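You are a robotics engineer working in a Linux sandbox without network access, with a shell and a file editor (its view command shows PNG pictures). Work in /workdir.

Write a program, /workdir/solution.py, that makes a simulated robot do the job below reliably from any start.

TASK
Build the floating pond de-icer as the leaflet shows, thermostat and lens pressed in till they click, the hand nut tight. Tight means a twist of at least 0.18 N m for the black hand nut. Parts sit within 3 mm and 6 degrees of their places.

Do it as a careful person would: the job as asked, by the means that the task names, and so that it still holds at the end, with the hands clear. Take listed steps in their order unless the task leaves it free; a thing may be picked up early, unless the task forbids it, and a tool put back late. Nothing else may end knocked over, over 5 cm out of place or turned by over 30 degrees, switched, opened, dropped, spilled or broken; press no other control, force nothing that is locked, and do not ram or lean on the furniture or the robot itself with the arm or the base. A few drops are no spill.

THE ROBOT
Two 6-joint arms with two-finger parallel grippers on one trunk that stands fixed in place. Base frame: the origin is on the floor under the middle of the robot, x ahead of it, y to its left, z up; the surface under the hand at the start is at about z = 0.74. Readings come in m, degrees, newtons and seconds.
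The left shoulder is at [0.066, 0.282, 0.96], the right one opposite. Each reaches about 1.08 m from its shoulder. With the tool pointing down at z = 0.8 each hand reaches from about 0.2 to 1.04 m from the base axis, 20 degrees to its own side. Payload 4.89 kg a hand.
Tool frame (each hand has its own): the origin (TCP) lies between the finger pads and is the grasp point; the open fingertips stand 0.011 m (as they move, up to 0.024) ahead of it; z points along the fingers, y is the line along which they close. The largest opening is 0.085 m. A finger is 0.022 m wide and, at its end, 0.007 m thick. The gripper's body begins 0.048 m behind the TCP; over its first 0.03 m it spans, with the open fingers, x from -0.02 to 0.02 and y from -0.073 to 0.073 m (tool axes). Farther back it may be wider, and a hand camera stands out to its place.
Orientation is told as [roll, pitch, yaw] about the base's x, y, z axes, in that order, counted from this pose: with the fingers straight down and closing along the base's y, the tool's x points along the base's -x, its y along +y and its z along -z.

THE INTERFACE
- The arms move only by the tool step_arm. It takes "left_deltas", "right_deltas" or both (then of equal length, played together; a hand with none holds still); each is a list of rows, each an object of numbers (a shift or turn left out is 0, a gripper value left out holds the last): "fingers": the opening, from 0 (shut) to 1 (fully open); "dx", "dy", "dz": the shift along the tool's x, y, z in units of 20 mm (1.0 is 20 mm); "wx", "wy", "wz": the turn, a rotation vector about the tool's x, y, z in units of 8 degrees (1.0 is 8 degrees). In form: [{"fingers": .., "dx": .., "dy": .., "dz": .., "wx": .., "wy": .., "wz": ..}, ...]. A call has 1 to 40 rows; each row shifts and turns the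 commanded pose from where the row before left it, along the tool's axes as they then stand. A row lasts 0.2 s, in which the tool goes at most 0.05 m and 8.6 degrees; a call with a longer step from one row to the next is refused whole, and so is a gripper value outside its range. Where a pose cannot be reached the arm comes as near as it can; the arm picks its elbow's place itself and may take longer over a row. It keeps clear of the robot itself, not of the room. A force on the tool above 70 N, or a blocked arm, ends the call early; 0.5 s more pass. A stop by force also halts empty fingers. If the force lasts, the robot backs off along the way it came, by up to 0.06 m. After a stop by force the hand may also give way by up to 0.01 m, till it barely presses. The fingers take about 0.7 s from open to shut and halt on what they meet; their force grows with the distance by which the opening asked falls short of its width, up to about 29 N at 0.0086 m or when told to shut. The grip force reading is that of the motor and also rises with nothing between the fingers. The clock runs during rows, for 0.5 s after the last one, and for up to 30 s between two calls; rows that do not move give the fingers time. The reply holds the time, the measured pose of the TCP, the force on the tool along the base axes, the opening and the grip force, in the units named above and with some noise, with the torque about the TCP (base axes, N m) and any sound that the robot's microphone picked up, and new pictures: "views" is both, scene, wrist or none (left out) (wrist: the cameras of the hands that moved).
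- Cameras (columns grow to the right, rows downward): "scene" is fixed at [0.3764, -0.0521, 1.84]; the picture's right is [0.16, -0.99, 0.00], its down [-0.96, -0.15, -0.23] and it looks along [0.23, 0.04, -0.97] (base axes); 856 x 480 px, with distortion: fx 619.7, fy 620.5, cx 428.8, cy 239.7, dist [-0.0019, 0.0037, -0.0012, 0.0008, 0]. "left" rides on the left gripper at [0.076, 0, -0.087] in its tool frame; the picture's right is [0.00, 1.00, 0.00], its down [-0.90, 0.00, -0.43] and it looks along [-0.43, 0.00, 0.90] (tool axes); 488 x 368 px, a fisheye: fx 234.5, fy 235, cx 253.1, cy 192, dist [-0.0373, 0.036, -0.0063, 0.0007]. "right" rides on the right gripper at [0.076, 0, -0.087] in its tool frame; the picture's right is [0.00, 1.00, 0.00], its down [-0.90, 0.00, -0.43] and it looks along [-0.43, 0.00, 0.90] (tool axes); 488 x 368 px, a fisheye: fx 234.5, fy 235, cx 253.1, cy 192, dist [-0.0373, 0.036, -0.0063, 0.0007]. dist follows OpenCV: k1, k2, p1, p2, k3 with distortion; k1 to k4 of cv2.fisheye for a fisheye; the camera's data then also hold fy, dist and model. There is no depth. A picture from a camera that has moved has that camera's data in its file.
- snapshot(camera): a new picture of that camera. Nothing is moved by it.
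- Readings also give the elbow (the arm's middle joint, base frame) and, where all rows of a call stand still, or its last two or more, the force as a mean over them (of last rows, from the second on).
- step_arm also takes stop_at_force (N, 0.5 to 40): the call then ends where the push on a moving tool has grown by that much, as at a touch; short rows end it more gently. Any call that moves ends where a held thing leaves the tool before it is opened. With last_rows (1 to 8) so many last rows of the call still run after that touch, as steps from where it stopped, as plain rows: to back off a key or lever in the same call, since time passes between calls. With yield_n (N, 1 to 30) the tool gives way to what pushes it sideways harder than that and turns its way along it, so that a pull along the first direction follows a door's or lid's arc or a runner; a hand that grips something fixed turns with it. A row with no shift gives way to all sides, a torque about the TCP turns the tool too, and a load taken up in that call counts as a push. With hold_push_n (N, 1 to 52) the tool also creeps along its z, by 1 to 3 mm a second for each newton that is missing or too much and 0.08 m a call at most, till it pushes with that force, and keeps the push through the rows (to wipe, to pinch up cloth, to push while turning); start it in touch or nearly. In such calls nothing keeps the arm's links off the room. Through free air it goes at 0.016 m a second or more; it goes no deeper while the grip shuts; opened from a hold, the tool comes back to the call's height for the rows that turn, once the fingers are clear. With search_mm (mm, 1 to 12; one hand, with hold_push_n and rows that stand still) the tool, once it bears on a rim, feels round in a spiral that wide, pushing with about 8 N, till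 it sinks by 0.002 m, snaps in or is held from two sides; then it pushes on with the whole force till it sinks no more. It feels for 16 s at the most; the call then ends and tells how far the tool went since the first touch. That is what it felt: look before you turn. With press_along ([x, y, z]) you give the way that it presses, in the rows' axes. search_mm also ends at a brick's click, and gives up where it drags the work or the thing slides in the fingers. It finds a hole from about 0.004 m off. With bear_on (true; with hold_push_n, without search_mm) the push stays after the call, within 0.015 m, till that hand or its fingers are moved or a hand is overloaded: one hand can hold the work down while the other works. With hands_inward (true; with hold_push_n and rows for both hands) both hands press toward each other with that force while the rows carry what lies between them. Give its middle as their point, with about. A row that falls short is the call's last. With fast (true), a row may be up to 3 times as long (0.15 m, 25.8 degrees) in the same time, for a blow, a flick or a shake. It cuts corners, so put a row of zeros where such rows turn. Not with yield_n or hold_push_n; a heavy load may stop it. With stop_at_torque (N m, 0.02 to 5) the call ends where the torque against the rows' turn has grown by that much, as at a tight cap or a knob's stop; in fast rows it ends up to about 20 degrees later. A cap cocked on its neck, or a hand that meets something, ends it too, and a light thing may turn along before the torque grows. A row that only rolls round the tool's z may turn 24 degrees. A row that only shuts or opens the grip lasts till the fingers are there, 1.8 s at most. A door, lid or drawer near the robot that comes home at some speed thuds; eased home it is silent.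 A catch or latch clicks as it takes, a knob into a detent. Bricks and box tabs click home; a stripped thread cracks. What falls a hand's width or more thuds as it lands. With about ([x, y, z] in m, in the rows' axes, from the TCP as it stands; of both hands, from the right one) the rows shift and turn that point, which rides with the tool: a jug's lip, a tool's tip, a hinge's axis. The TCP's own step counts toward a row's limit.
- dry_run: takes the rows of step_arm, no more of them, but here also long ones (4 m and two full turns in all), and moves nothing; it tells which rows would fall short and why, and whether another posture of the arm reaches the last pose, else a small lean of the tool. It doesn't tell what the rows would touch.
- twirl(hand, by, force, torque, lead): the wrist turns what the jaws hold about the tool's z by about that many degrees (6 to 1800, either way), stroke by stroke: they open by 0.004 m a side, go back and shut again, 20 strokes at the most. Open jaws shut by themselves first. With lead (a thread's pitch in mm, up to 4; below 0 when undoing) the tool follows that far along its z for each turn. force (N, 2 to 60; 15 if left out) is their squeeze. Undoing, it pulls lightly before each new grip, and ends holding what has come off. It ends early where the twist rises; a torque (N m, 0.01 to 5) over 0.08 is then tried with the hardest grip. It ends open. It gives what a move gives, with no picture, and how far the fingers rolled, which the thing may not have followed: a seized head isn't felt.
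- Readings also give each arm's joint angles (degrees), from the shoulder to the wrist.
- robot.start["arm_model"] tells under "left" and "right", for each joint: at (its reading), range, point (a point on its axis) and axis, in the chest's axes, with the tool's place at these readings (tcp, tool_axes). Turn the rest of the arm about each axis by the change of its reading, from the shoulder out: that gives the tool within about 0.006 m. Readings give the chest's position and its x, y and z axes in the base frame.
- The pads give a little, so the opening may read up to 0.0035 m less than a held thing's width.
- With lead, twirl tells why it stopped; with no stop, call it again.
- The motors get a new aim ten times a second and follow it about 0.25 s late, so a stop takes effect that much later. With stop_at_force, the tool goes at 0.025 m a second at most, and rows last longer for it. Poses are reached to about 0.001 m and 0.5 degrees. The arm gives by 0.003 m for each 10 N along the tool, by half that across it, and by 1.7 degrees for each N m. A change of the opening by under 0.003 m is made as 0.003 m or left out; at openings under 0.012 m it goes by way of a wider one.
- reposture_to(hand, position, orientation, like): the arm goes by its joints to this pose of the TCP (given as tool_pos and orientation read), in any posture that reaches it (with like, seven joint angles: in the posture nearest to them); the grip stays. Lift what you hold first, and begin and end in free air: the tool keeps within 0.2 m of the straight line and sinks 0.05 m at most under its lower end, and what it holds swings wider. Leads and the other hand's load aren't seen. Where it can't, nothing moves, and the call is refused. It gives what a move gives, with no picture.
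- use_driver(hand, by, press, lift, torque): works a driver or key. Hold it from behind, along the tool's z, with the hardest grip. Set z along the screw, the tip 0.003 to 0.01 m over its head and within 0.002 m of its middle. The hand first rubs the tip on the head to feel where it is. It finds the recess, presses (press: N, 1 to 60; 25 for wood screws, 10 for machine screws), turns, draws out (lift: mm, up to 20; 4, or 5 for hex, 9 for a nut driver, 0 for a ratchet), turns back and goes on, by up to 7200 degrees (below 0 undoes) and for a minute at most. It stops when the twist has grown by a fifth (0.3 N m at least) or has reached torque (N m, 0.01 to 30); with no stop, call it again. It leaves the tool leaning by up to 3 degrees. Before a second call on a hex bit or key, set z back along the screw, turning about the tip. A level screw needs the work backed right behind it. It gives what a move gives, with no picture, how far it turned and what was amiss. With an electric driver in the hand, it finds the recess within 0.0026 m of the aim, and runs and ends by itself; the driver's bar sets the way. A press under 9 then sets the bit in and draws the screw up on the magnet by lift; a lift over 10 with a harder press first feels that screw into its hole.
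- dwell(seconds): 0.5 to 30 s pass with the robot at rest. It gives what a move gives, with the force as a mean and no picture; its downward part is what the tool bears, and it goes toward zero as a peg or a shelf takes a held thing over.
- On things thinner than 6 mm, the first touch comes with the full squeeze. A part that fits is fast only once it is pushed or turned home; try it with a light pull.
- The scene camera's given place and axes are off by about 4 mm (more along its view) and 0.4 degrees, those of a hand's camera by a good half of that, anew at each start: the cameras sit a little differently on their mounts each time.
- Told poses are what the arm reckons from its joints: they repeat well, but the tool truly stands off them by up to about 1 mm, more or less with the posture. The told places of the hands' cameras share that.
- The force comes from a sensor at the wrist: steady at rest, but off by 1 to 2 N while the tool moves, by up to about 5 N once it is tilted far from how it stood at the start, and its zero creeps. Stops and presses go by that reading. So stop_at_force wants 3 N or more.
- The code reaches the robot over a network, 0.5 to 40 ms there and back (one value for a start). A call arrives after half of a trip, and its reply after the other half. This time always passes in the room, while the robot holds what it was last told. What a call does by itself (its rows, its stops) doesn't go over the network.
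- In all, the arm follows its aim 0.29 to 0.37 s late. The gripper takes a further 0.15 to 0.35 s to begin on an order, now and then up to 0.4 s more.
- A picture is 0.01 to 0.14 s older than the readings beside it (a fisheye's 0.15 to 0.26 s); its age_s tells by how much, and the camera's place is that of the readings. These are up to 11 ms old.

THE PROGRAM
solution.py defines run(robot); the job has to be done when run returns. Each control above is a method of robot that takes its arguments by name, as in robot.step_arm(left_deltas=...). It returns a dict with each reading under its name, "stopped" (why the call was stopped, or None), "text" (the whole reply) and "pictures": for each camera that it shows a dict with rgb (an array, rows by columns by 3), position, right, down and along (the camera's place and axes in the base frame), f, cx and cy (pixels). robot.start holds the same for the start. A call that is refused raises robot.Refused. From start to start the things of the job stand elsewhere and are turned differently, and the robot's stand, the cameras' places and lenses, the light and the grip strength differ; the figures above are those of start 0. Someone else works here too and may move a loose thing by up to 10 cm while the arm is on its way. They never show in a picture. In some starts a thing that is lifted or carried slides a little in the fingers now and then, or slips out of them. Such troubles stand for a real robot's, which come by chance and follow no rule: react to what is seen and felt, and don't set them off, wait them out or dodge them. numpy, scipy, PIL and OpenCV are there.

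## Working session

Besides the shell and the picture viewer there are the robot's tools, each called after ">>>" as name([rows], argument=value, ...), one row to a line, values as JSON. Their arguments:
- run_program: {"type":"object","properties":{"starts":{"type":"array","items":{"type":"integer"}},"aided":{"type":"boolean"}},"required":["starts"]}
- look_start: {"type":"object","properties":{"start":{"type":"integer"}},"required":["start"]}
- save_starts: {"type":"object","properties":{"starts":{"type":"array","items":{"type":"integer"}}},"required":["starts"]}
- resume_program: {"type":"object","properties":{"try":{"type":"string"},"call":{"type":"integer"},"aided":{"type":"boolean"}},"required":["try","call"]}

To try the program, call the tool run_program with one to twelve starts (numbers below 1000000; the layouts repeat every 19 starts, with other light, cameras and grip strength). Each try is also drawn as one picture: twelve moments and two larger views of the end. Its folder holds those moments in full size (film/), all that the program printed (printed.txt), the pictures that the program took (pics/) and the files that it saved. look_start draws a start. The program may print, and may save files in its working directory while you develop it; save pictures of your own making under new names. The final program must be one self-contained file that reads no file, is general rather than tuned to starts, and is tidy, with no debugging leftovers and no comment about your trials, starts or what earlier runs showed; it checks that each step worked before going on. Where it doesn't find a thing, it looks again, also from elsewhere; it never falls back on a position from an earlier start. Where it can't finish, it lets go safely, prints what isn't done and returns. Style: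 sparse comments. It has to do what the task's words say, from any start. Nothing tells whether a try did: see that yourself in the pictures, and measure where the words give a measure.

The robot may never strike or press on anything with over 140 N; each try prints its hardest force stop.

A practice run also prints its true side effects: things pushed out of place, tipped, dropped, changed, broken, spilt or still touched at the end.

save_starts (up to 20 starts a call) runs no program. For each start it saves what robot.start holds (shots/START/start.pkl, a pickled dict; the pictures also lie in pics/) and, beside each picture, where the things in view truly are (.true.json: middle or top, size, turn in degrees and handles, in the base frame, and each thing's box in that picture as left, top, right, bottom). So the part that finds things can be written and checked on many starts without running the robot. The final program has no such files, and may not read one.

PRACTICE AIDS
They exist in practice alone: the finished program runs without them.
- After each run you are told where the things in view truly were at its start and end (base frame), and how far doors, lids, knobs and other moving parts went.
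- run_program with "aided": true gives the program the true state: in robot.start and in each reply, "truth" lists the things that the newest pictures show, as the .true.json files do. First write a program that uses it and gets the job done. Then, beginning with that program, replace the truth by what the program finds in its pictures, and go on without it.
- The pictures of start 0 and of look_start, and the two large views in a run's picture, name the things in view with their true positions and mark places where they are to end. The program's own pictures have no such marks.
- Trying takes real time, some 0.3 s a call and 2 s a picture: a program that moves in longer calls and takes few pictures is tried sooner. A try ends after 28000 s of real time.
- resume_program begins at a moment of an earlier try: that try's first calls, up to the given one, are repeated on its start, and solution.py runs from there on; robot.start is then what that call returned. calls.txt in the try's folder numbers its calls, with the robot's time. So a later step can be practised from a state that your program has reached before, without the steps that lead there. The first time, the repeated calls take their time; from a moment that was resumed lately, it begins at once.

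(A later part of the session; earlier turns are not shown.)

View /workdir/pics/g0.png

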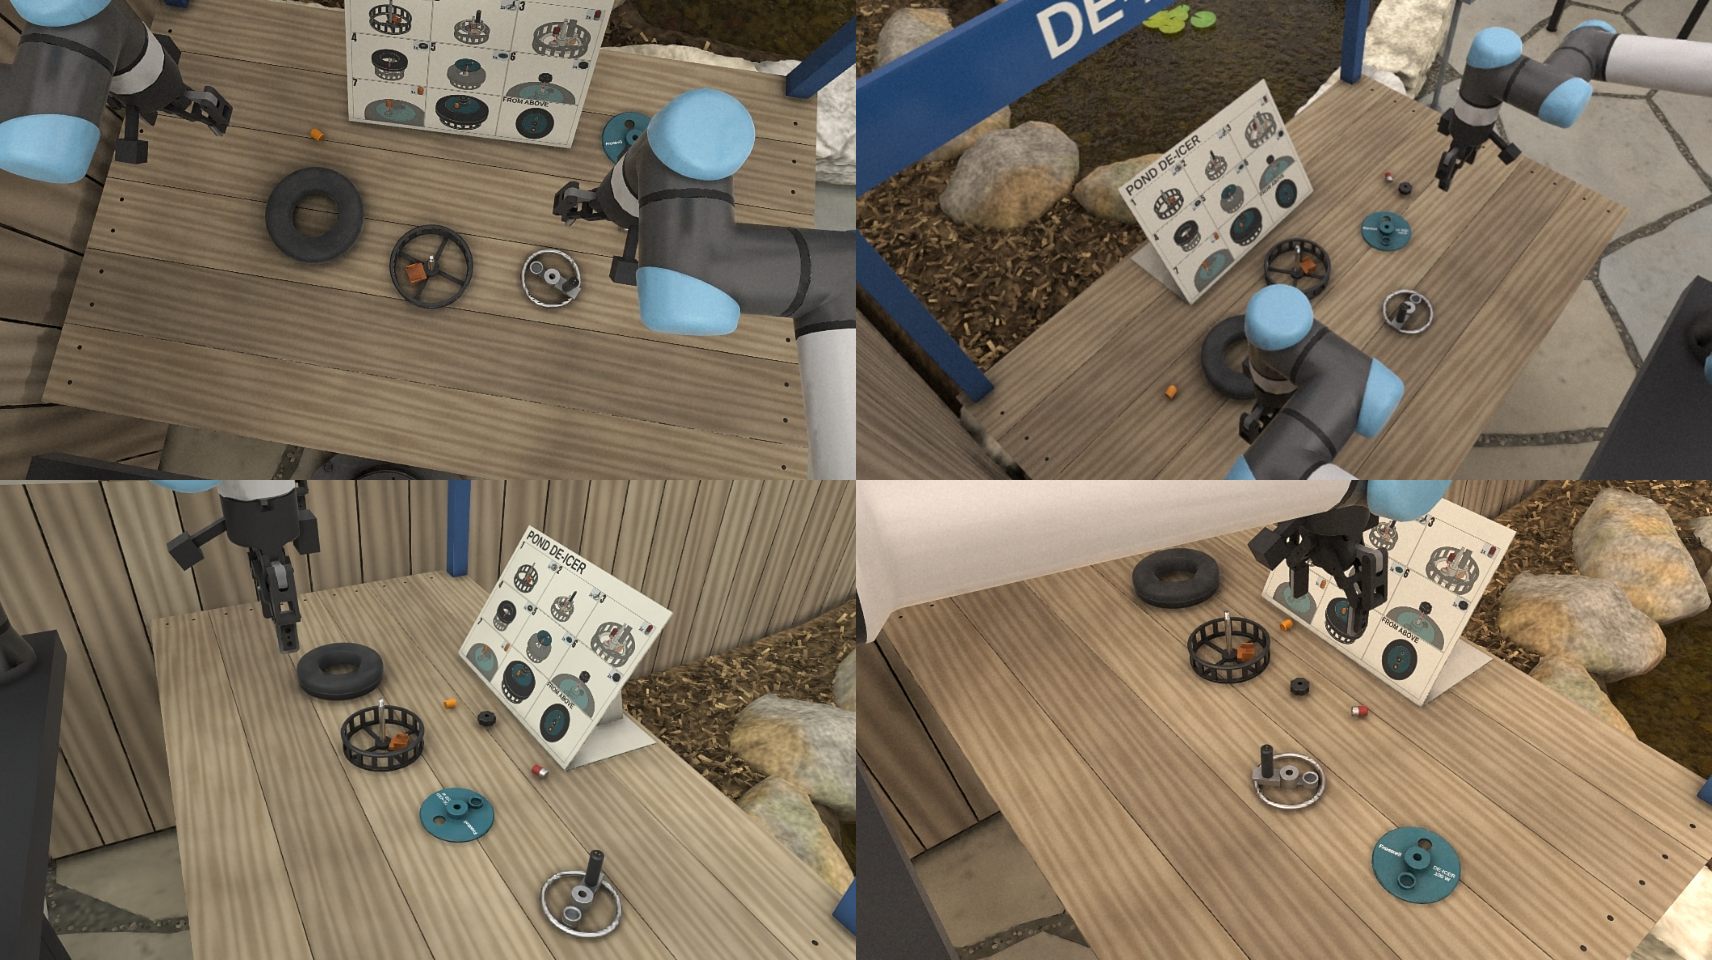

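View /workdir/pics/g4.png

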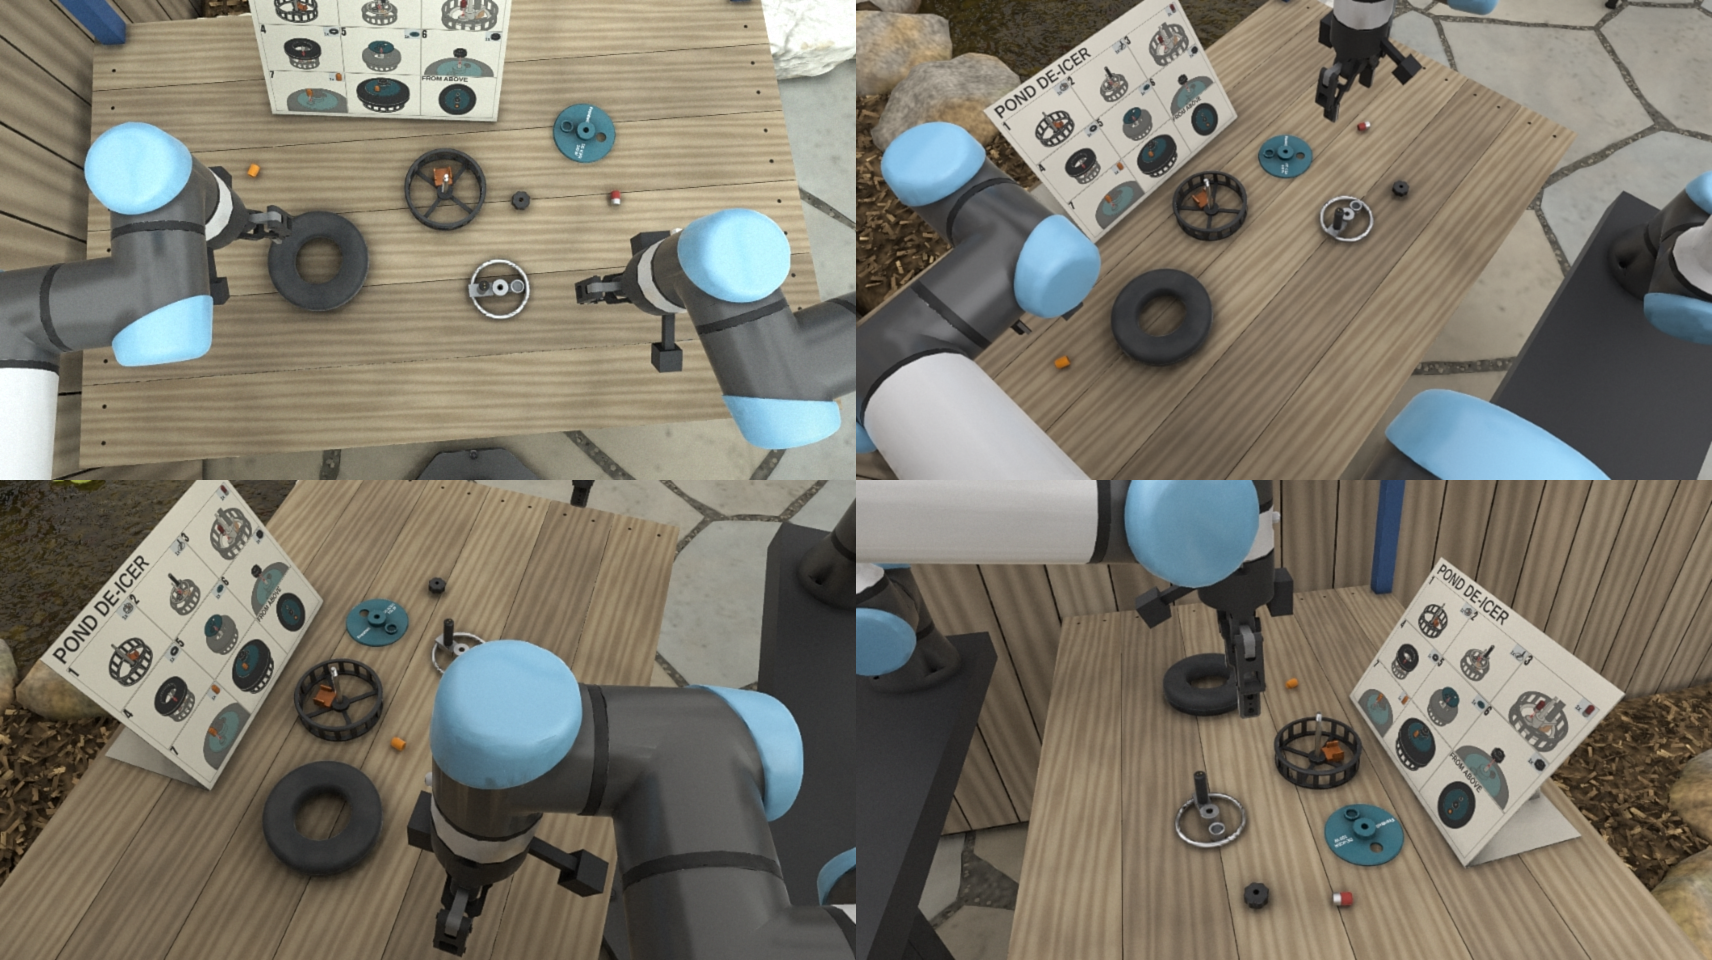

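View /workdir/pics/g8.png

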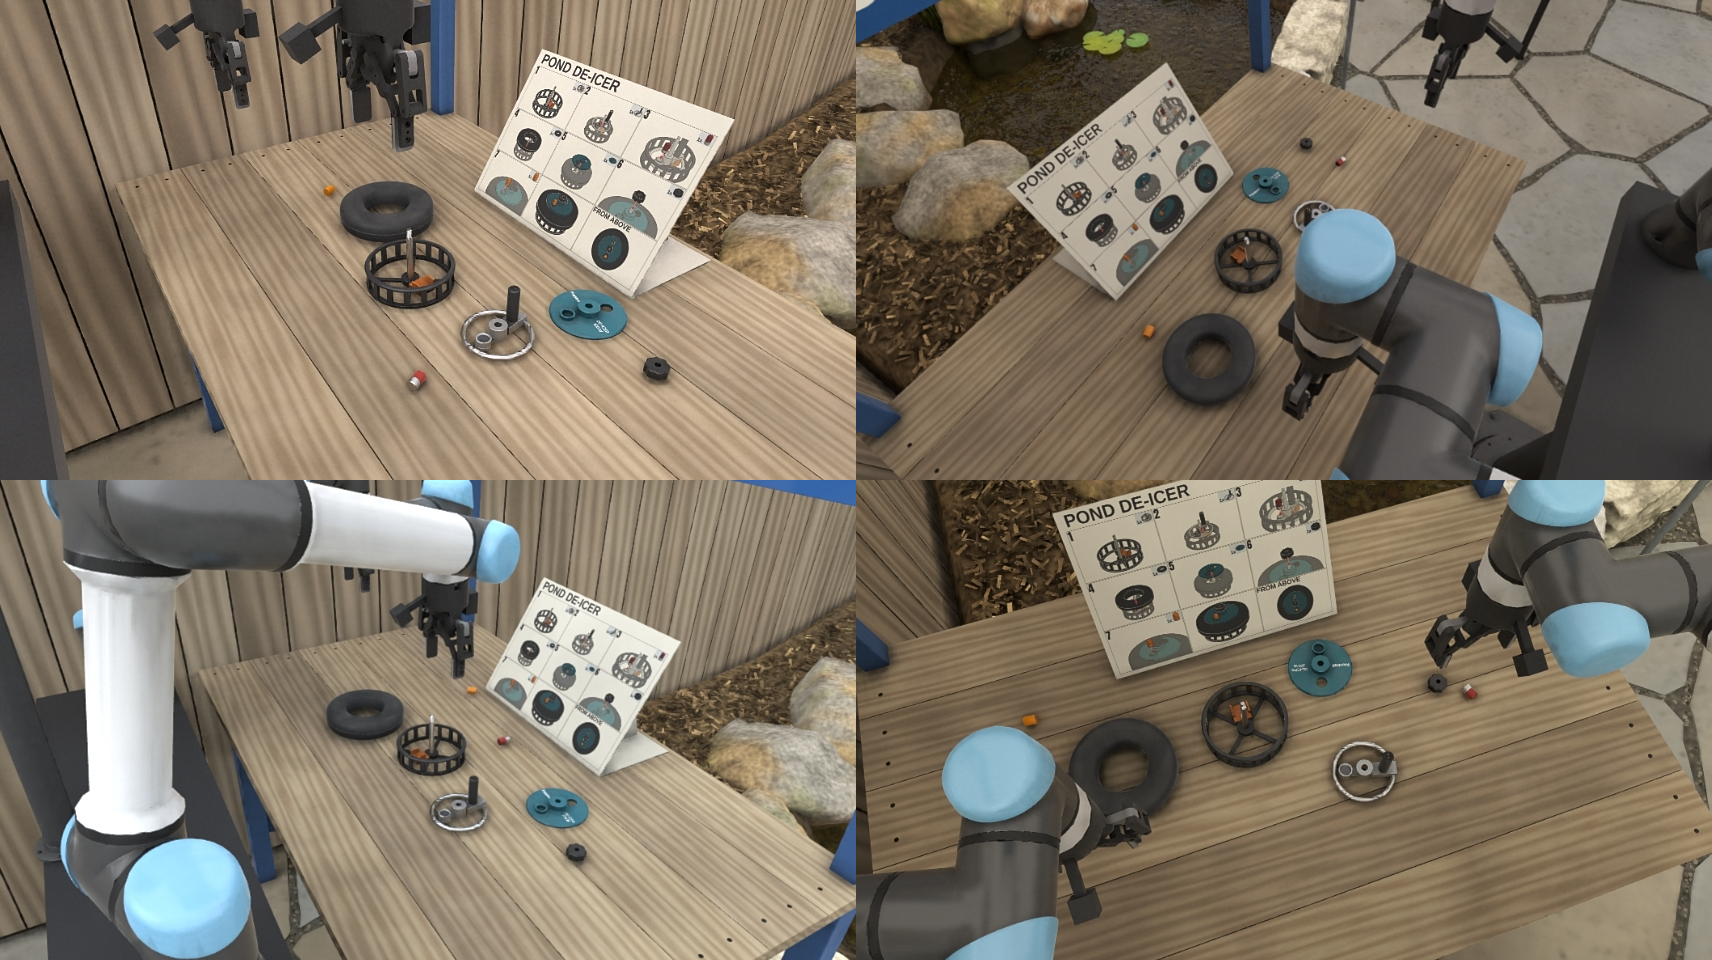

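View /workdir/pics/g12.png

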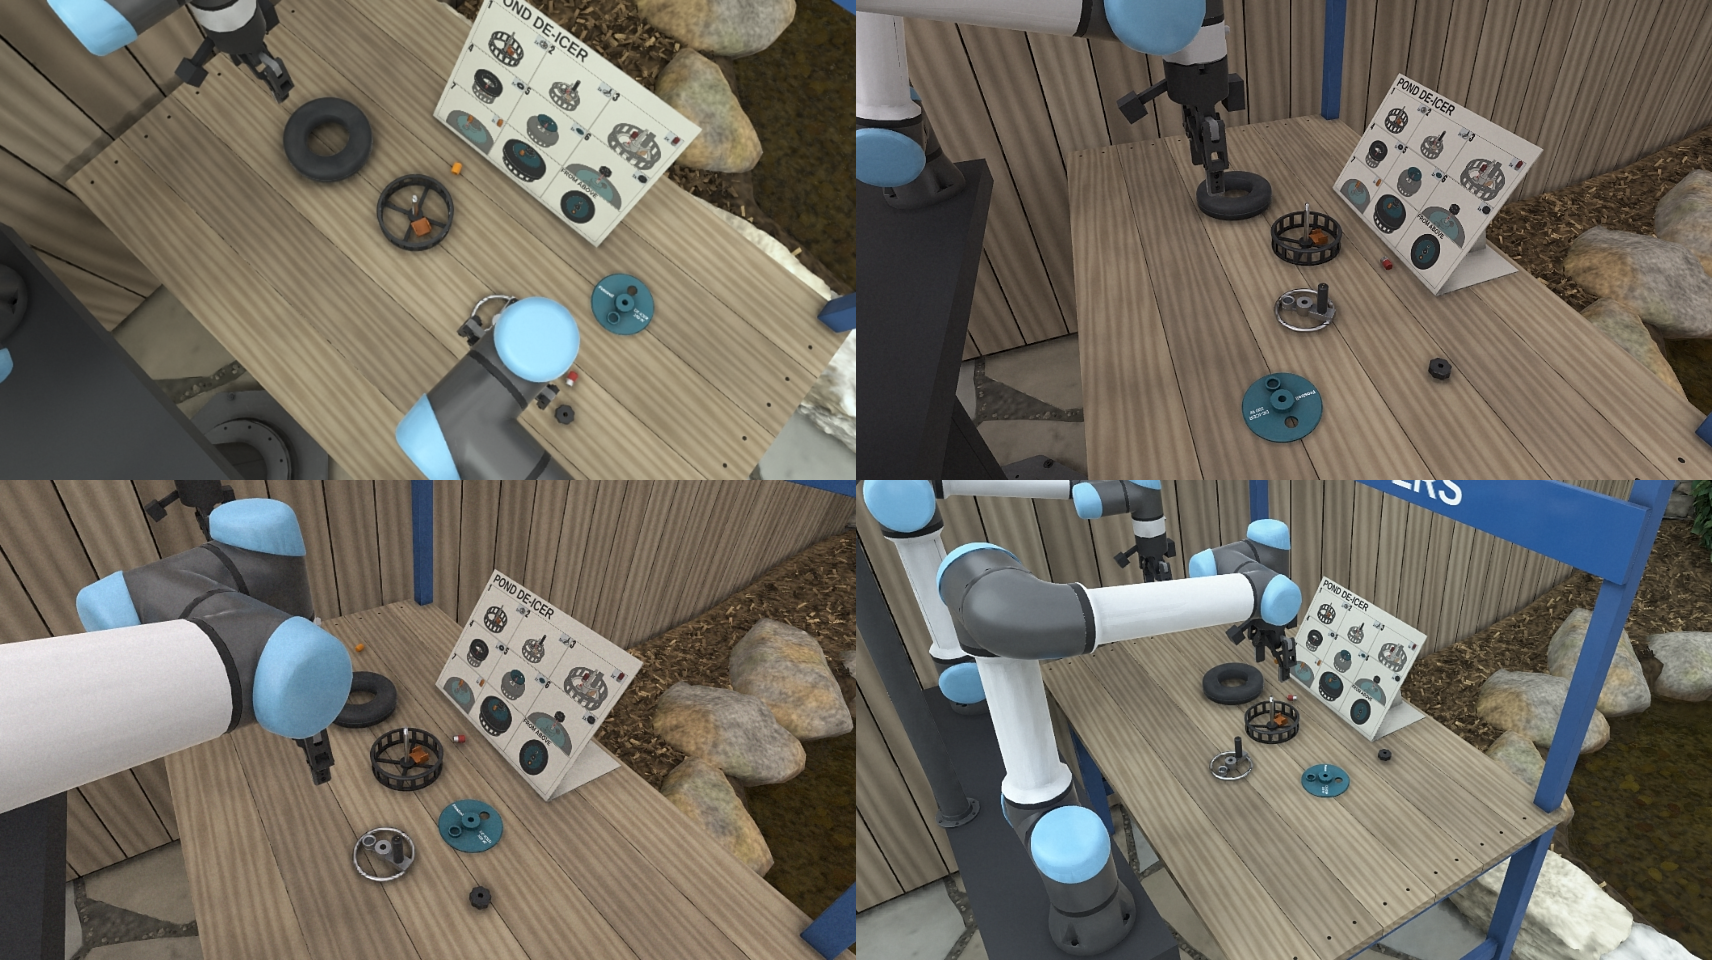

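View /workdir/pics/g16.png

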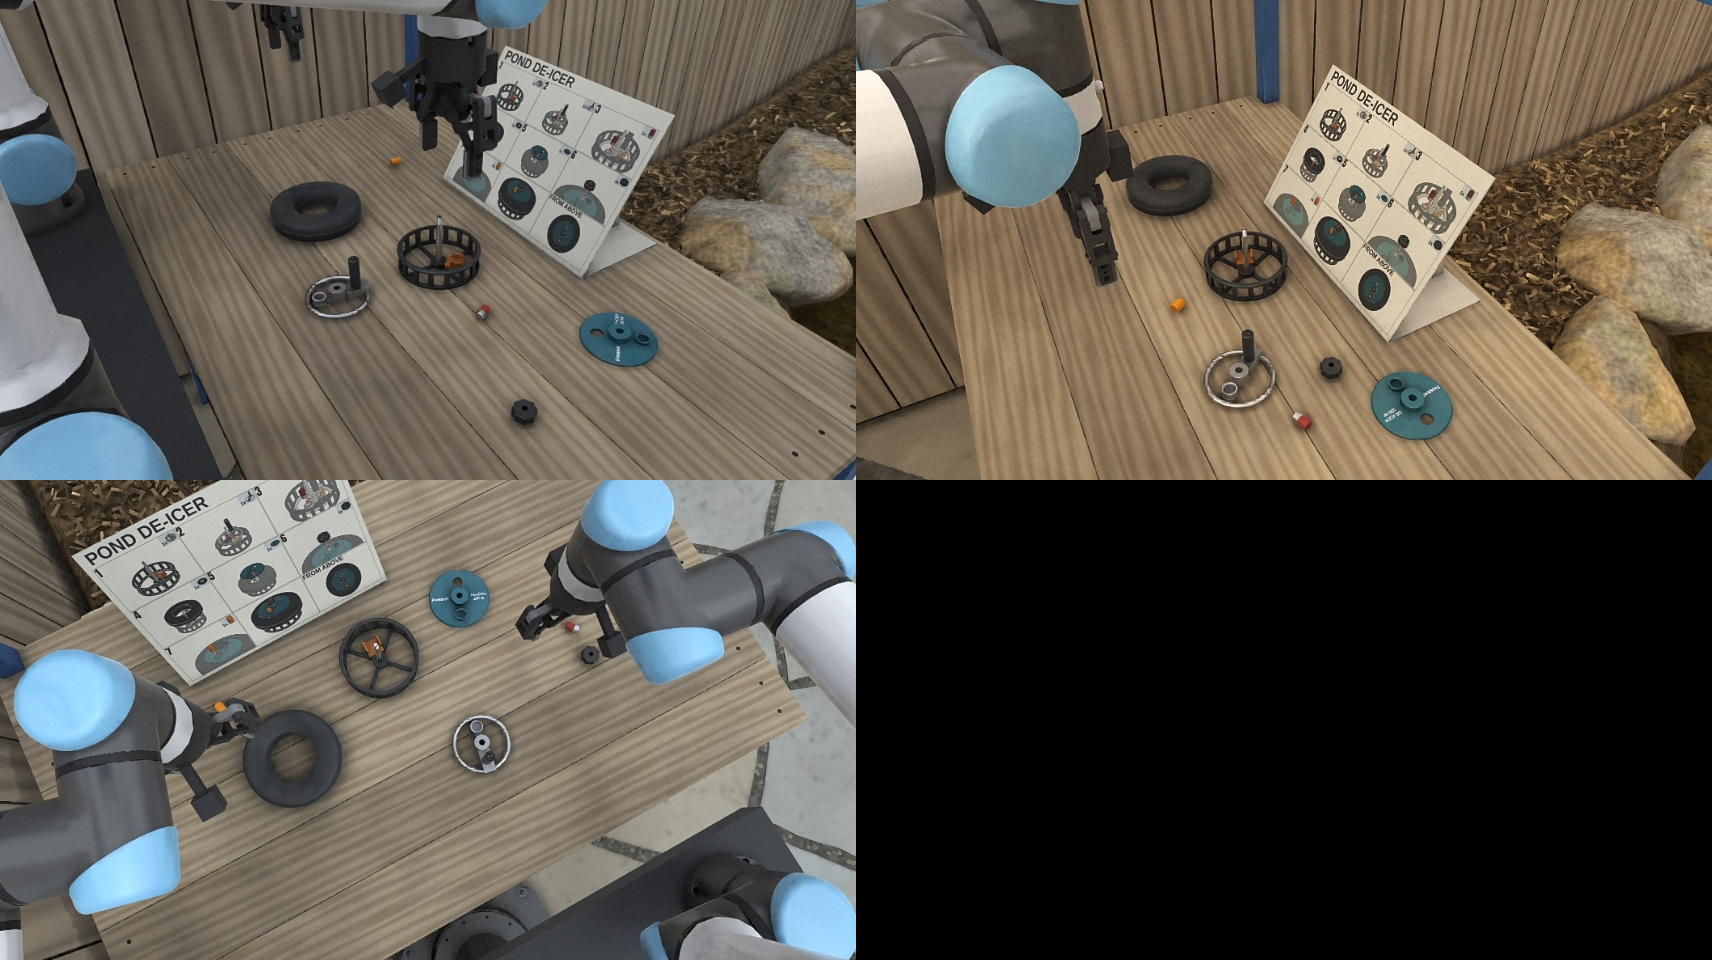

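```bash
mkdir -p /workdir/dev; cd /workdir; cat > dev/base.py <<'EOF'
import math, pickle
import numpy as np, cv2
from scipy.spatial.transform import Rotation as Rot
DOWN = np.diag([-1.0, 1.0, -1.0])
def rot(axis, deg):
    return Rot.from_euler(axis, deg, degrees=True).as_matrix()
def from_rpy(o):
    return Rot.from_euler('xyz', o, degrees=True).as_matrix() @ DOWN
class Bot:
    def __init__(s, robot):
        s.r = robot; s.last = robot.start; s.n = 0; s.log=[]
    def pose(s, h):
        return np.array(s.last[h+'_tool_pos']), from_rpy(s.last[h+'_orientation'])
    def rows(s, h, p, R, step=0.03, turn=7.0, fingers=None):
        p0, R0 = s.pose(h)
        rv = Rot.from_matrix(R0.T @ R).as_rotvec()
        n = max(1, math.ceil(np.linalg.norm(p-p0)/step), math.ceil(np.degrees(np.linalg.norm(rv))/turn))
        out=[]
        for i in range(n):
            Ri = R0 @ Rot.from_rotvec(rv*i/n).as_matrix()
            d = Ri.T @ (p-p0)/n/0.02; w = np.degrees(rv)/n/8
            r = dict(dx=d[0],dy=d[1],dz=d[2],wx=w[0],wy=w[1],wz=w[2])
            if fingers is not None: r['fingers']=fingers
            out.append({k:float(v) for k,v in r.items()})
        return out
    def go(s, h, p, R, step=0.03, fingers=None, **kw):
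        p=np.array(p,float)
        rows = s.rows(h,p,R,step,fingers=fingers)
        for i in range(0,len(rows),40):
            s.last = s.r.step_arm(**{h+'_deltas':rows[i:i+40]}, **kw)
            if s.last['stopped']: break
        q,Q = s.pose(h)
        print('go',h,np.round(p,4),'err',np.round((q-p)*1000,1),round(np.degrees(Rot.from_matrix(Q.T@R).magnitude()),2),s.last['stopped'],s.last[h+'_force'],s.last[h+'_joint angles'], s.last['clock'])
        return s.last
    def snap(s, c, name):
        r = s.r.snapshot(camera=c)
        pic = r['pictures'][c]
        s.log.append((name,c,pic,r.get('truth'),{k:v for k,v in s.last.items() if k not in('pictures','truth')}))
        cv2.imwrite(f'x_{s.n:02d}_{name}.png', pic['rgb'][...,::-1]); s.n+=1
        return r
    def dump(s):
        pickle.dump(s.log, open('log.pkl','wb'))
def cam_pose(target, dist, yaw, pitch):
    R = rot('z',yaw) @ rot('y',pitch) @ DOWN
    along = R @ np.array([-0.43,0,0.903])
    c = np.array(target) - along*dist
    return c - R @ np.array([0.076,0,-0.087]), R
EOF
cat dev/base.py > solution.py; cat >> solution.py <<'EOF'
def run(robot):
    b = Bot(robot)
    T = {t['name']:t for t in robot.start['truth']}
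    print(robot.start['truth'])
    # leaflet
    for (y,z,x) in [(0.12,0.93,0.93),(0,0.93,0.93),(-0.12,0.93,0.93),(-0.12,0.85,0.88),(0,0.85,0.88),(0.12,0.85,0.88),(0.12,0.79,0.85),(0,0.79,0.85),(-0.12,0.79,0.85)]:
        p,R = cam_pose((x,y,z),0.24,0,-20)
        b.go('right',p,R)
        r=b.snap('right','leaf')
    print(r['text']); print(r.keys()); print(r['truth'])
    b.dump()
EOF
```

```text
(no output)
```

>>> look_start(start=10)

```text
clock: 0.0
left_tool_pos: [0.5729, 0.3323, 1.0274]
left_orientation: [0.0, 0.0, 0.0]
left_force: [0.0, 0.0, 0.0]
left_wrist_torque: [0.0, 0.0, 0.0]
left_grip_width: 0.0851
left_grasp_force: 0.0
left_joint angles: [-5.2, 3.8, 0.0, 103.2, 107.0, 90.0, -5.2]
left_elbow: [0.0889, 0.4159, 1.3839]
right_tool_pos: [0.5519, -0.0966, 1.0189]
right_orientation: [0.0, -0.1, 0.0]
right_force: [0.0, 0.0, 0.0]
right_wrist_torque: [0.0, 0.0, 0.0]
right_grip_width: 0.0851
right_grasp_force: 0.0
right_joint angles: [20.2, 13.3, 0.0, 93.5, 106.8, 90.0, 20.2]
right_elbow: [0.1491, -0.3802, 1.374]
chest position: [-0.0002, -0.0, 0.96]
chest axes: [[1.0, -0.0002, 0.0], [0.0002, 1.0, 0.0], [0.0, 0.0, 1.0]]
pictures: runs/002_start10/pics/000_scene.png, runs/002_start10/pics/000_right.png, runs/002_start10/pics/000_left.png
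```

View /workdir/runs/002_start10/pics/000_scene.png

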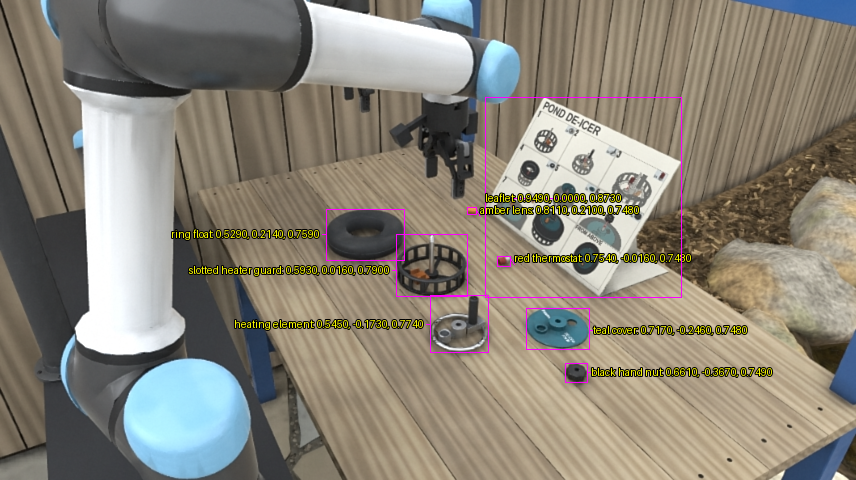

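```bash
cd /workdir; cat dev/base.py > solution.py; cat >> solution.py <<'EOF'
def run(robot):
    b = Bot(robot)
    T = {t['name']:t for t in robot.start['truth']}
    b.go('left',(0.45,0.45,1.05),DOWN)
    for (y,u) in [(0.14,0.76),(0,0.76),(-0.14,0.76),(-0.14,0.5),(0,0.5),(0.14,0.5),(0.14,0.24),(0,0.24),(-0.14,0.24)]:
        tgt=(0.853+0.192*u,y,0.74+0.265*u)
        p,R = cam_pose(tgt,0.175,0,-22 if u>0.3 else -15)
        b.go('right',p,R)
        r=b.snap('right','leaf')
    print(r['text']); print(r.keys()); print(r['truth'])
    for name,zt,d in [('red thermostat',0.748,0.165),('teal cover',0.75,0.18),('black hand nut',0.75,0.165),('heating element',0.76,0.21),('slotted heater guard',0.77,0.23)]:
        c=T[name]['centre']
        b.go('right',(c[0],c[1],0.92),DOWN)
        for yaw,pitch in [(0,20),(0,-15),(70,-15),(-70,-15)]:
            p,R = cam_pose((c[0],c[1],zt),d,yaw,pitch)
            b.go('right',p,R)
            r=b.snap('right',name.split()[-1])
        b.go('right',(c[0],c[1],0.92),DOWN)
    b.go('right',(0.45,-0.45,1.05),DOWN)
    for name,zt,d in [('ring float',0.76,0.25),('amber lens',0.748,0.165)]:
        c=T[name]['centre']
        b.go('left',(c[0]-0.03,c[1],0.92),DOWN)
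        for yaw,pitch in [(0,20),(0,-15),(50,-15),(-50,-15)]:
            p,R = cam_pose((c[0],c[1],zt),d,yaw,pitch)
            b.go('left',p,R)
            r=b.snap('left',name.split()[-1])
        b.go('left',(c[0]-0.03,c[1],0.92),DOWN)
    b.dump()
EOF
```

```text
(no output)
```

>>> run_program(starts=[10], aided=true)

```text
start 10: the program ran to its end; ended at 129 s after 90 calls; force stops 0; side effects: none; picture: runs/003_start10/film.png
truly, at the start (base frame, m): slotted heater guard middle [0.593, 0.016, 0.79], turned 91.0 degrees; heating element middle [0.545, -0.173, 0.774], turned -86.0 degrees; ring float middle [0.529, 0.214, 0.759], turned -83.0 degrees; teal cover middle [0.717, -0.246, 0.748], turned -97.0 degrees; red thermostat middle [0.754, -0.016, 0.748], turned -180.0 degrees; black hand nut middle [0.661, -0.367, 0.749], turned -106.0 degrees; amber lens middle [0.811, 0.21, 0.748], turned 137.0 degrees; leaflet middle [0.949, 0.0, 0.873], turned -90.0 degrees
truly, at the end (base frame, m): slotted heater guard middle [0.593, 0.016, 0.79], turned 91.0 degrees; heating element middle [0.545, -0.173, 0.774], turned -86.0 degrees; ring float middle [0.529, 0.214, 0.759], turned -83.0 degrees; teal cover middle [0.699, -0.189, 0.748], turned -97.0 degrees; red thermostat middle [0.754, -0.016, 0.748], turned -180.0 degrees; black hand nut middle [0.661, -0.367, 0.749], turned -106.0 degrees; amber lens middle [0.811, 0.21, 0.748], turned 137.0 degrees; leaflet middle [0.949, 0.0, 0.873], turned -90.0 degrees
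[ 0.8 -0.4 -0.3] 0.22 None [0.6, 0.3, -0.2] [12.7, 13.4, 0.0, 109.2, 122.5, 90.0, 12.8] 80.7
go right [0.593 0.016 0.92 ] err [-0.4  0.6 -0.2] 0.3 None [0.9, 0.0, -0.1] [28.1, 31.1, 0.0, 83.3, 114.1, 90.1, 28.3] 82.7
go right [0.6128 0.016  0.8912] err [-0.1 -0.1 -0. ] 0.3 None [0.3, 0.0, 0.9] [24.5, 43.0, 0.0, 65.0, 89.9, 81.9, 23.2] 84.0
go right [0.5396 0.016  0.8807] err [ 0.2 -0.6 -0.3] 0.32 None [1.2, 0.3, -0.2] [33.3, 26.1, 0.0, 103.5, 142.5, 98.1, 32.3] 85.7
go right [ 0.5748 -0.0341  0.8807] err [-0.2  0.4 -0.1] 0.14 None [-0.2, 0.5, -0.3] [20.5, 24.4, 0.0, 105.2, 139.6, 78.6, -48.4] 88.4
go right [0.5748 0.0661 0.8807] err [-0.1  0.2 -0.7] 0.14 None [1.1, -0.8, -0.4] [37.4, 39.3, 0.0, 75.9, 110.5, 104.3, 108.0] 93.1
go right [0.593 0.016 0.92 ] err [ 0.3 -0.5  0.4] 0.24 None [1.0, -0.1, -0.3] [28.0, 31.0, 0.0, 83.3, 114.1, 90.1, 28.2] 96.0
go right [ 0.45 -0.45  1.05] err [ 1.1 -0.7 -0.8] 0.32 None [1.4, 0.2, 0.1] [-24.5, -15.8, 0.0, 117.3, 101.5, 89.9, -24.8] 100.2
go left [0.499 0.214 0.92 ] err [-0.3 -0.8  0.2] 0.14 None [-0.2, 0.4, 0.5] [9.3, 5.7, 0.0, 118.5, 124.1, 90.1, 9.2] 102.8
go left [0.5469 0.214  0.9012] err [-0.1  0.9  0.1] 0.16 None [-0.7, 1.0, 2.5] [7.0, 21.4, 0.0, 98.1, 99.6, 87.7, 6.6] 104.1
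go left [0.4627 0.214  0.8859] err [-0.2 -0.4 -0.2] 0.41 None [0.1, 0.3, -0.6] [11.5, 1.9, 0.0, 136.2, 153.2, 92.9, 11.1] 106.0
go left [0.4864 0.1632 0.8859] err [0.6 0.3 0.3] 0.25 None [-0.6, 0.9, -1.0] [22.4, 11.5, 0.0, 120.8, 136.8, 104.3, 72.1] 108.3
go left [0.4864 0.2648 0.8859] err [ 0.3 -0.6 -0.5] 0.12 None [-0.3, -0.4, -0.1] [-4.0, 0.8, 0.0, 135.0, 144.7, 77.9, -53.0] 112.0
go left [0.499 0.214 0.92 ] err [-1.1  0.2  0.5] 0.37 None [-0.8, 0.2, -0.1] [9.2, 5.6, 0.0, 118.5, 124.0, 90.2, 9.1] 114.3
go left [0.781 0.21  0.92 ] err [ 0.6  0.1 -0.2] 0.54 None [1.0, 1.4, 0.0] [5.8, 39.3, 0.0, 69.6, 108.7, 89.6, 5.6] 117.0
go left [0.8369 0.21   0.8045] err [1.1 0.5 0.7] 0.44 None [0.3, -0.5, 1.6] [5.0, 67.3, 0.0, 31.1, 78.9, 88.4, 4.9] 118.7
go left [0.7998 0.21   0.8092] err [-0.4  0.4 -0.2] 0.36 None [-0.1, 0.2, 0.2] [6.3, 44.1, 0.0, 85.0, 143.7, 91.7, 6.3] 120.3
go left [0.8038 0.2014 0.8092] err [ 0.2 -0.1 -0.3] 0.27 None [0.5, 1.2, -0.4] [10.5, 47.6, 0.0, 76.0, 131.4, 103.0, 59.5] 122.6
go left [0.8038 0.2186 0.8092] err [-0.4  0.2  0.2] 0.2 None [0.3, -0.1, 0.3] [1.5, 44.4, 0.0, 82.9, 137.3, 78.7, -47.4] 126.3
go left [0.781 0.21  0.92 ] err [-0.7 -0.4 -0.1] 0.45 None [-0.4, 0.4, -0.6] [6.1, 39.0, 0.0, 70.1, 109.2, 90.4, 6.1] 128.6
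```

```bash
cd /workdir; ls runs/003_start10 runs/003_start10/pics | head -120; head -c 3500 runs/003_start10/printed.txt; head -20 runs/003_start10/calls.txt
```

```text
runs/003_start10:
calls.txt
film
film.png
log.pkl
pics
printed.txt
solution.py
x_00_leaf.png
x_01_leaf.png
x_02_leaf.png
x_03_leaf.png
x_04_leaf.png
x_05_leaf.png
x_06_leaf.png
x_07_leaf.png
x_08_leaf.png
x_09_thermostat.png
x_10_thermostat.png
x_11_thermostat.png
x_12_thermostat.png
x_13_cover.png
x_14_cover.png
x_15_cover.png
x_16_cover.png
x_17_nut.png
x_18_nut.png
x_19_nut.png
x_20_nut.png
x_21_element.png
x_22_element.png
x_23_element.png
x_24_element.png
x_25_guard.png
x_26_guard.png
x_27_guard.png
x_28_guard.png
x_29_float.png
x_30_float.png
x_31_float.png
x_32_float.png
x_33_lens.png
x_34_lens.png
x_35_lens.png
x_36_lens.png

runs/003_start10/pics:
000_left.json
000_left.png
000_right.json
000_right.png
000_scene.json
000_scene.png
004_right.json
004_right.png
006_right.json
006_right.png
008_right.json
008_right.png
010_right.json
010_right.png
013_right.json
013_right.png
015_right.json
015_right.png
017_right.json
017_right.png
019_right.json
019_right.png
022_right.json
022_right.png
025_right.json
025_right.png
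028_right.json
028_right.png
030_right.json
030_right.png
033_right.json
033_right.png
038_right.json
038_right.png
040_right.json
040_right.png
043_right.json
043_right.png
045_right.json
045_right.png
050_right.json
050_right.png
053_right.json
053_right.png
055_right.json
055_right.png
058_right.json
058_right.png
063_right.json
063_right.png
065_right.json
065_right.png
068_right.json
068_right.png
070_right.json
070_right.png
075_right.json
075_right.png
078_right.json
078_right.png
080_right.json
080_right.png
083_right.json
083_right.png
089_left.json
089_left.png
092_left.json
092_left.png
094_left.json
094_left.png
097_left.json
097_left.png
102_left.json
go left [0.45 0.45 1.05] err [ 0.  -0.4  0.4] 0.14 None [0.1, 0.6, 0.9] [-24.5, -16.0, 0.0, 117.2, 101.2, 89.9, -24.5] 1.9
go right [0.973  0.14   1.0075] err [-115.1  -64.     2. ] 5.8 None [0.5, -0.2, 0.0] [25.4, 71.1, 0.0, 1.2, 87.1, 96.7, 24.7] 5.2
go right [0.973  0.     1.0075] err [-101.3   63.6    1.4] 4.71 None [0.7, 0.2, 0.0] [24.4, 71.4, 0.0, 1.2, 88.5, 96.9, 23.6] 6.1
go right [ 0.973  -0.14    1.0075] err [1.2 1.3 0.1] 0.27 None [0.7, -0.2, -0.1] [10.0, 62.2, 0.0, 22.4, 106.5, 93.5, 9.0] 8.4
go right [ 0.9231 -0.14    0.9386] err [-0.6  0.1 -0.4] 0.28 None [0.7, -0.4, -0.4] [10.5, 52.3, 0.0, 51.8, 125.9, 93.8, 9.5] 9.7
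go right [0.9231 0.     0.9386] err [0.7 0.8 0.3] 0.35 None [0.1, -0.8, -0.2] [19.8, 64.9, 0.0, 27.0, 112.7, 97.5, 18.7] 11.4
go right [0.9231 0.14   0.9386] err [ -0.2 -91.5  -0.3] 0.32 None [0.7, -0.2, -0.3] [22.7, 76.8, 0.0, 2.8, 100.1, 98.4, 21.5] 12.6
go right [0.8814 0.14   0.8724] err [ 36.1 -82.9  59.7] 6.61 None [1.3, -0.2, -0.1] [23.3, 76.5, 0.0, 4.2, 100.7, 98.3, 22.1] 13.5
go right [0.8814 0.     0.8724] err [-0.4 -0.7  0.4] 0.19 None [1.3, -0.1, -0.3] [20.0, 61.8, 0.0, 39.9, 116.0, 95.0, 19.3] 15.0
go right [ 0.8814 -0.14    0.8724] err [ 0.5  0.1 -0.1] 0.54 None [0.6, 0.0, -0.2] [10.7, 52.3, 0.0, 58.4, 124.9, 92.6, 10.2] 16.7
taken
dict_keys(['stopped', 'text', 'taken', 'truth', 'pictures'])
[{'name': 'slotted heater guard', 'centre': [0.593, 0.016, 0.79], 'size': [0.146, 0.146, 0.101], 'yaw': 91.0, 'tilt': 0, 'foot_top_z': [0.74, 0.841]}, {'name': 'heating element', 'centre': [0.545, -0.173, 0.774], 'size': [0.111, 0.111, 0.071], 'yaw': -86.0, 'tilt': 0, 'foot_top_z': [0.739, 0.81]}, {'name': 'ring float', 'centre': [0.529, 0.214, 0.759], 'size': [0.176, 0.176, 0.038], 'yaw': -83.0, 'tilt': 0, 'foot_top_z': [0.74, 0.778]}, {'name': 'teal cover', 'centre': [0.717, -0.246, 0.748], 'size': [0.116, 0.116, 0.017], 'yaw': -97.0, 'tilt': 0, 'foot_top_z': [0.74, 0.757]}, {'name': 'red thermostat', 'centre': [0.754, -0.016, 0.748], 'size': [0.016, 0.016, 0.025], 'yaw': -180.0, 'tilt': 90, 'foot_top_z': [0.74, 0.756]}, {'name': 'black hand nut', 'centre': [0.661, -0.367, 0.749], 'size': [0.034, 0.034, 0.019], 'yaw': -106.0, 'tilt': 0, 'foot_top_z': [0.74, 0.759]}, {'name': 'amber lens', 'centre': [0.811, 0.21, 0.748], 'size': [0.016, 0.016, 0.022], 'yaw': 137.0, 'tilt': 90, 'foot_top_z': [0.74, 0.756]}, {'name': 'leaflet', 'centre': [0.949, 0.0, 0.873], 'size': [0.42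, 0.193, 0.265], 'yaw': -90.0, 'tilt': 0, 'foot_top_z': [0.74, 1.005]}]
go right [ 0.754 -0.016  0.92 ] err [-0.3  0.  -1.3] 0.52 None [0.5, -0.6, -0.2] [20.7, 46.6, 0.0, 57.0, 104.0, 90.3, 20.6] 18.8
go right [ 0.7799 -0.016   0.8045] err [-0.1  0.3  0.5] 0.14 None [0.5, -0.5, 1.5] [18.1, 71.6, 0.0, 22.6, 75.1, 83.8, 17.2] 20.3
go right [ 0.7428 -0.016   0.8092] err [0.5 0.  0.8] 0.32 None [1.6, -0.2, 0.2] [22.6, 47.4, 0.0, 78.2, 139.3, 95.5, 22.1] 22.2
go right [ 0.7502 -0.0265  0.8092] err [-1.1 -0.6 -0.3] 0.33 None [0.8, 0.1, 0.1] [16.3, 47.3, 0.0, 77.2, 133.5, 78.2, -52.9] 25.1
go right [ 0.7502 -0.0055  0.8092] err [ 0.2  0.  -0.5] 0.1 None [1.3, -0.1, -0.2] [25.9, 55.3, 0.0, 58.3, 111.9, 104.9, 96.1] 30.0
go right [ 0.754 -0.016  0.92 ] err [0.2 0.1 0.1] 0.24 None [1.0, 0.0, -0.5] [20.6, 46.7, 0.0, 56.5, 103.3, 89.8, 20.7] 32.9
go right [ 0.717 -0.246  0.92 ] err [ 0.7 -0.2  1.8] 0.24 None [1.0, 0.1, 0.5] [3.5, 29.9, 0.0, 85.0, 114.7, 90.1, 3.7] 35.1
go right [ 0.7415 -0.246   0.8215] err [-0.1 -0.4 -0.6] 0.2 None [0.8, -0.3, 1.3] [3.01 1.9 s step_arm
2 5.2 s step_arm
3 5.2 s snapshot
4 6.1 s step_arm
5 6.1 s snapshot
6 8.4 s step_arm
7 8.4 s snapshot
8 9.7 s step_arm
9 9.7 s snapshot
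10 11.4 s step_arm
11 11.4 s snapshot
12 12.6 s step_arm
13 12.6 s snapshot
14 13.5 s step_arm
15 13.5 s snapshot
16 15.0 s step_arm
17 15.0 s snapshot
18 16.7 s step_arm
19 16.7 s snapshot
20 18.8 s step_arm
```

```bash
cd /workdir; cat > dev/vis.py <<'EOF'
import numpy as np, cv2, pickle, glob, json
def project(pic, P):
    P=np.asarray(P,float); d=P-pic['position']
    x=d@pic['right']; y=d@pic['down']; z=d@pic['along']
    k=pic['dist']
    if pic['model']=='fisheye':
        r=np.hypot(x,y)+1e-12; th=np.arctan2(r,z); t2=th*th
        td=th*(1+t2*(k[0]+t2*(k[1]+t2*(k[2]+t2*k[3]))))
        u=x/r*td; v=y/r*td
    else:
        a=x/z;b=y/z;r2=a*a+b*b;g=1+r2*(k[0]+r2*(k[1]+r2*k[4]))
        u=a*g+2*k[2]*a*b+k[3]*(r2+2*a*a); v=b*g+k[2]*(r2+2*b*b)+2*k[3]*a*b
    return np.stack([pic['f']*u+pic['cx'],pic['fy']*v+pic['cy']],-1)
def rect(pic,c,ex,ey,w,h,res):
    u=(np.arange(int(w/res))-int(w/res)/2+.5)*res; v=(np.arange(int(h/res))-int(h/res)/2+.5)*res
    P=np.array(c)+u[None,:,None]*np.array(ex)+v[:,None,None]*np.array(ey)
    m=project(pic,P).astype(np.float32)
    return cv2.remap(pic['rgb'],m[...,0],m[...,1],cv2.INTER_CUBIC)
def grid(ims,n):
    ims=list(ims)
    while len(ims)%n: ims.append(ims[0]*0)
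    return np.vstack([np.hstack(ims[i:i+n]) for i in range(0,len(ims),n)])
def save(name,im): cv2.imwrite('/workdir/pics/'+name+'.png',np.ascontiguousarray(im[...,::-1]))
def loadpic(path):
    p=json.load(open(path[:-4]+'.json'))
    for k in ('position','right','down','along','dist'): p[k]=np.array(p[k],float)
    p['rgb']=cv2.imread(path)[...,::-1].copy()
    return p
EOF
python3 -c "
import sys; sys.path.insert(0,'dev')
from vis import *
L=pickle.load(open('runs/003_start10/log.pkl','rb'))
up=lambda im:cv2.resize(im,None,fx=2,fy=2,interpolation=cv2.INTER_CUBIC)
save('a',grid([up(L[i][2]['rgb'][20:300,60:440]) for i in (4,2,6,3,7,8)],2))
"
```

```text
(no output)
```

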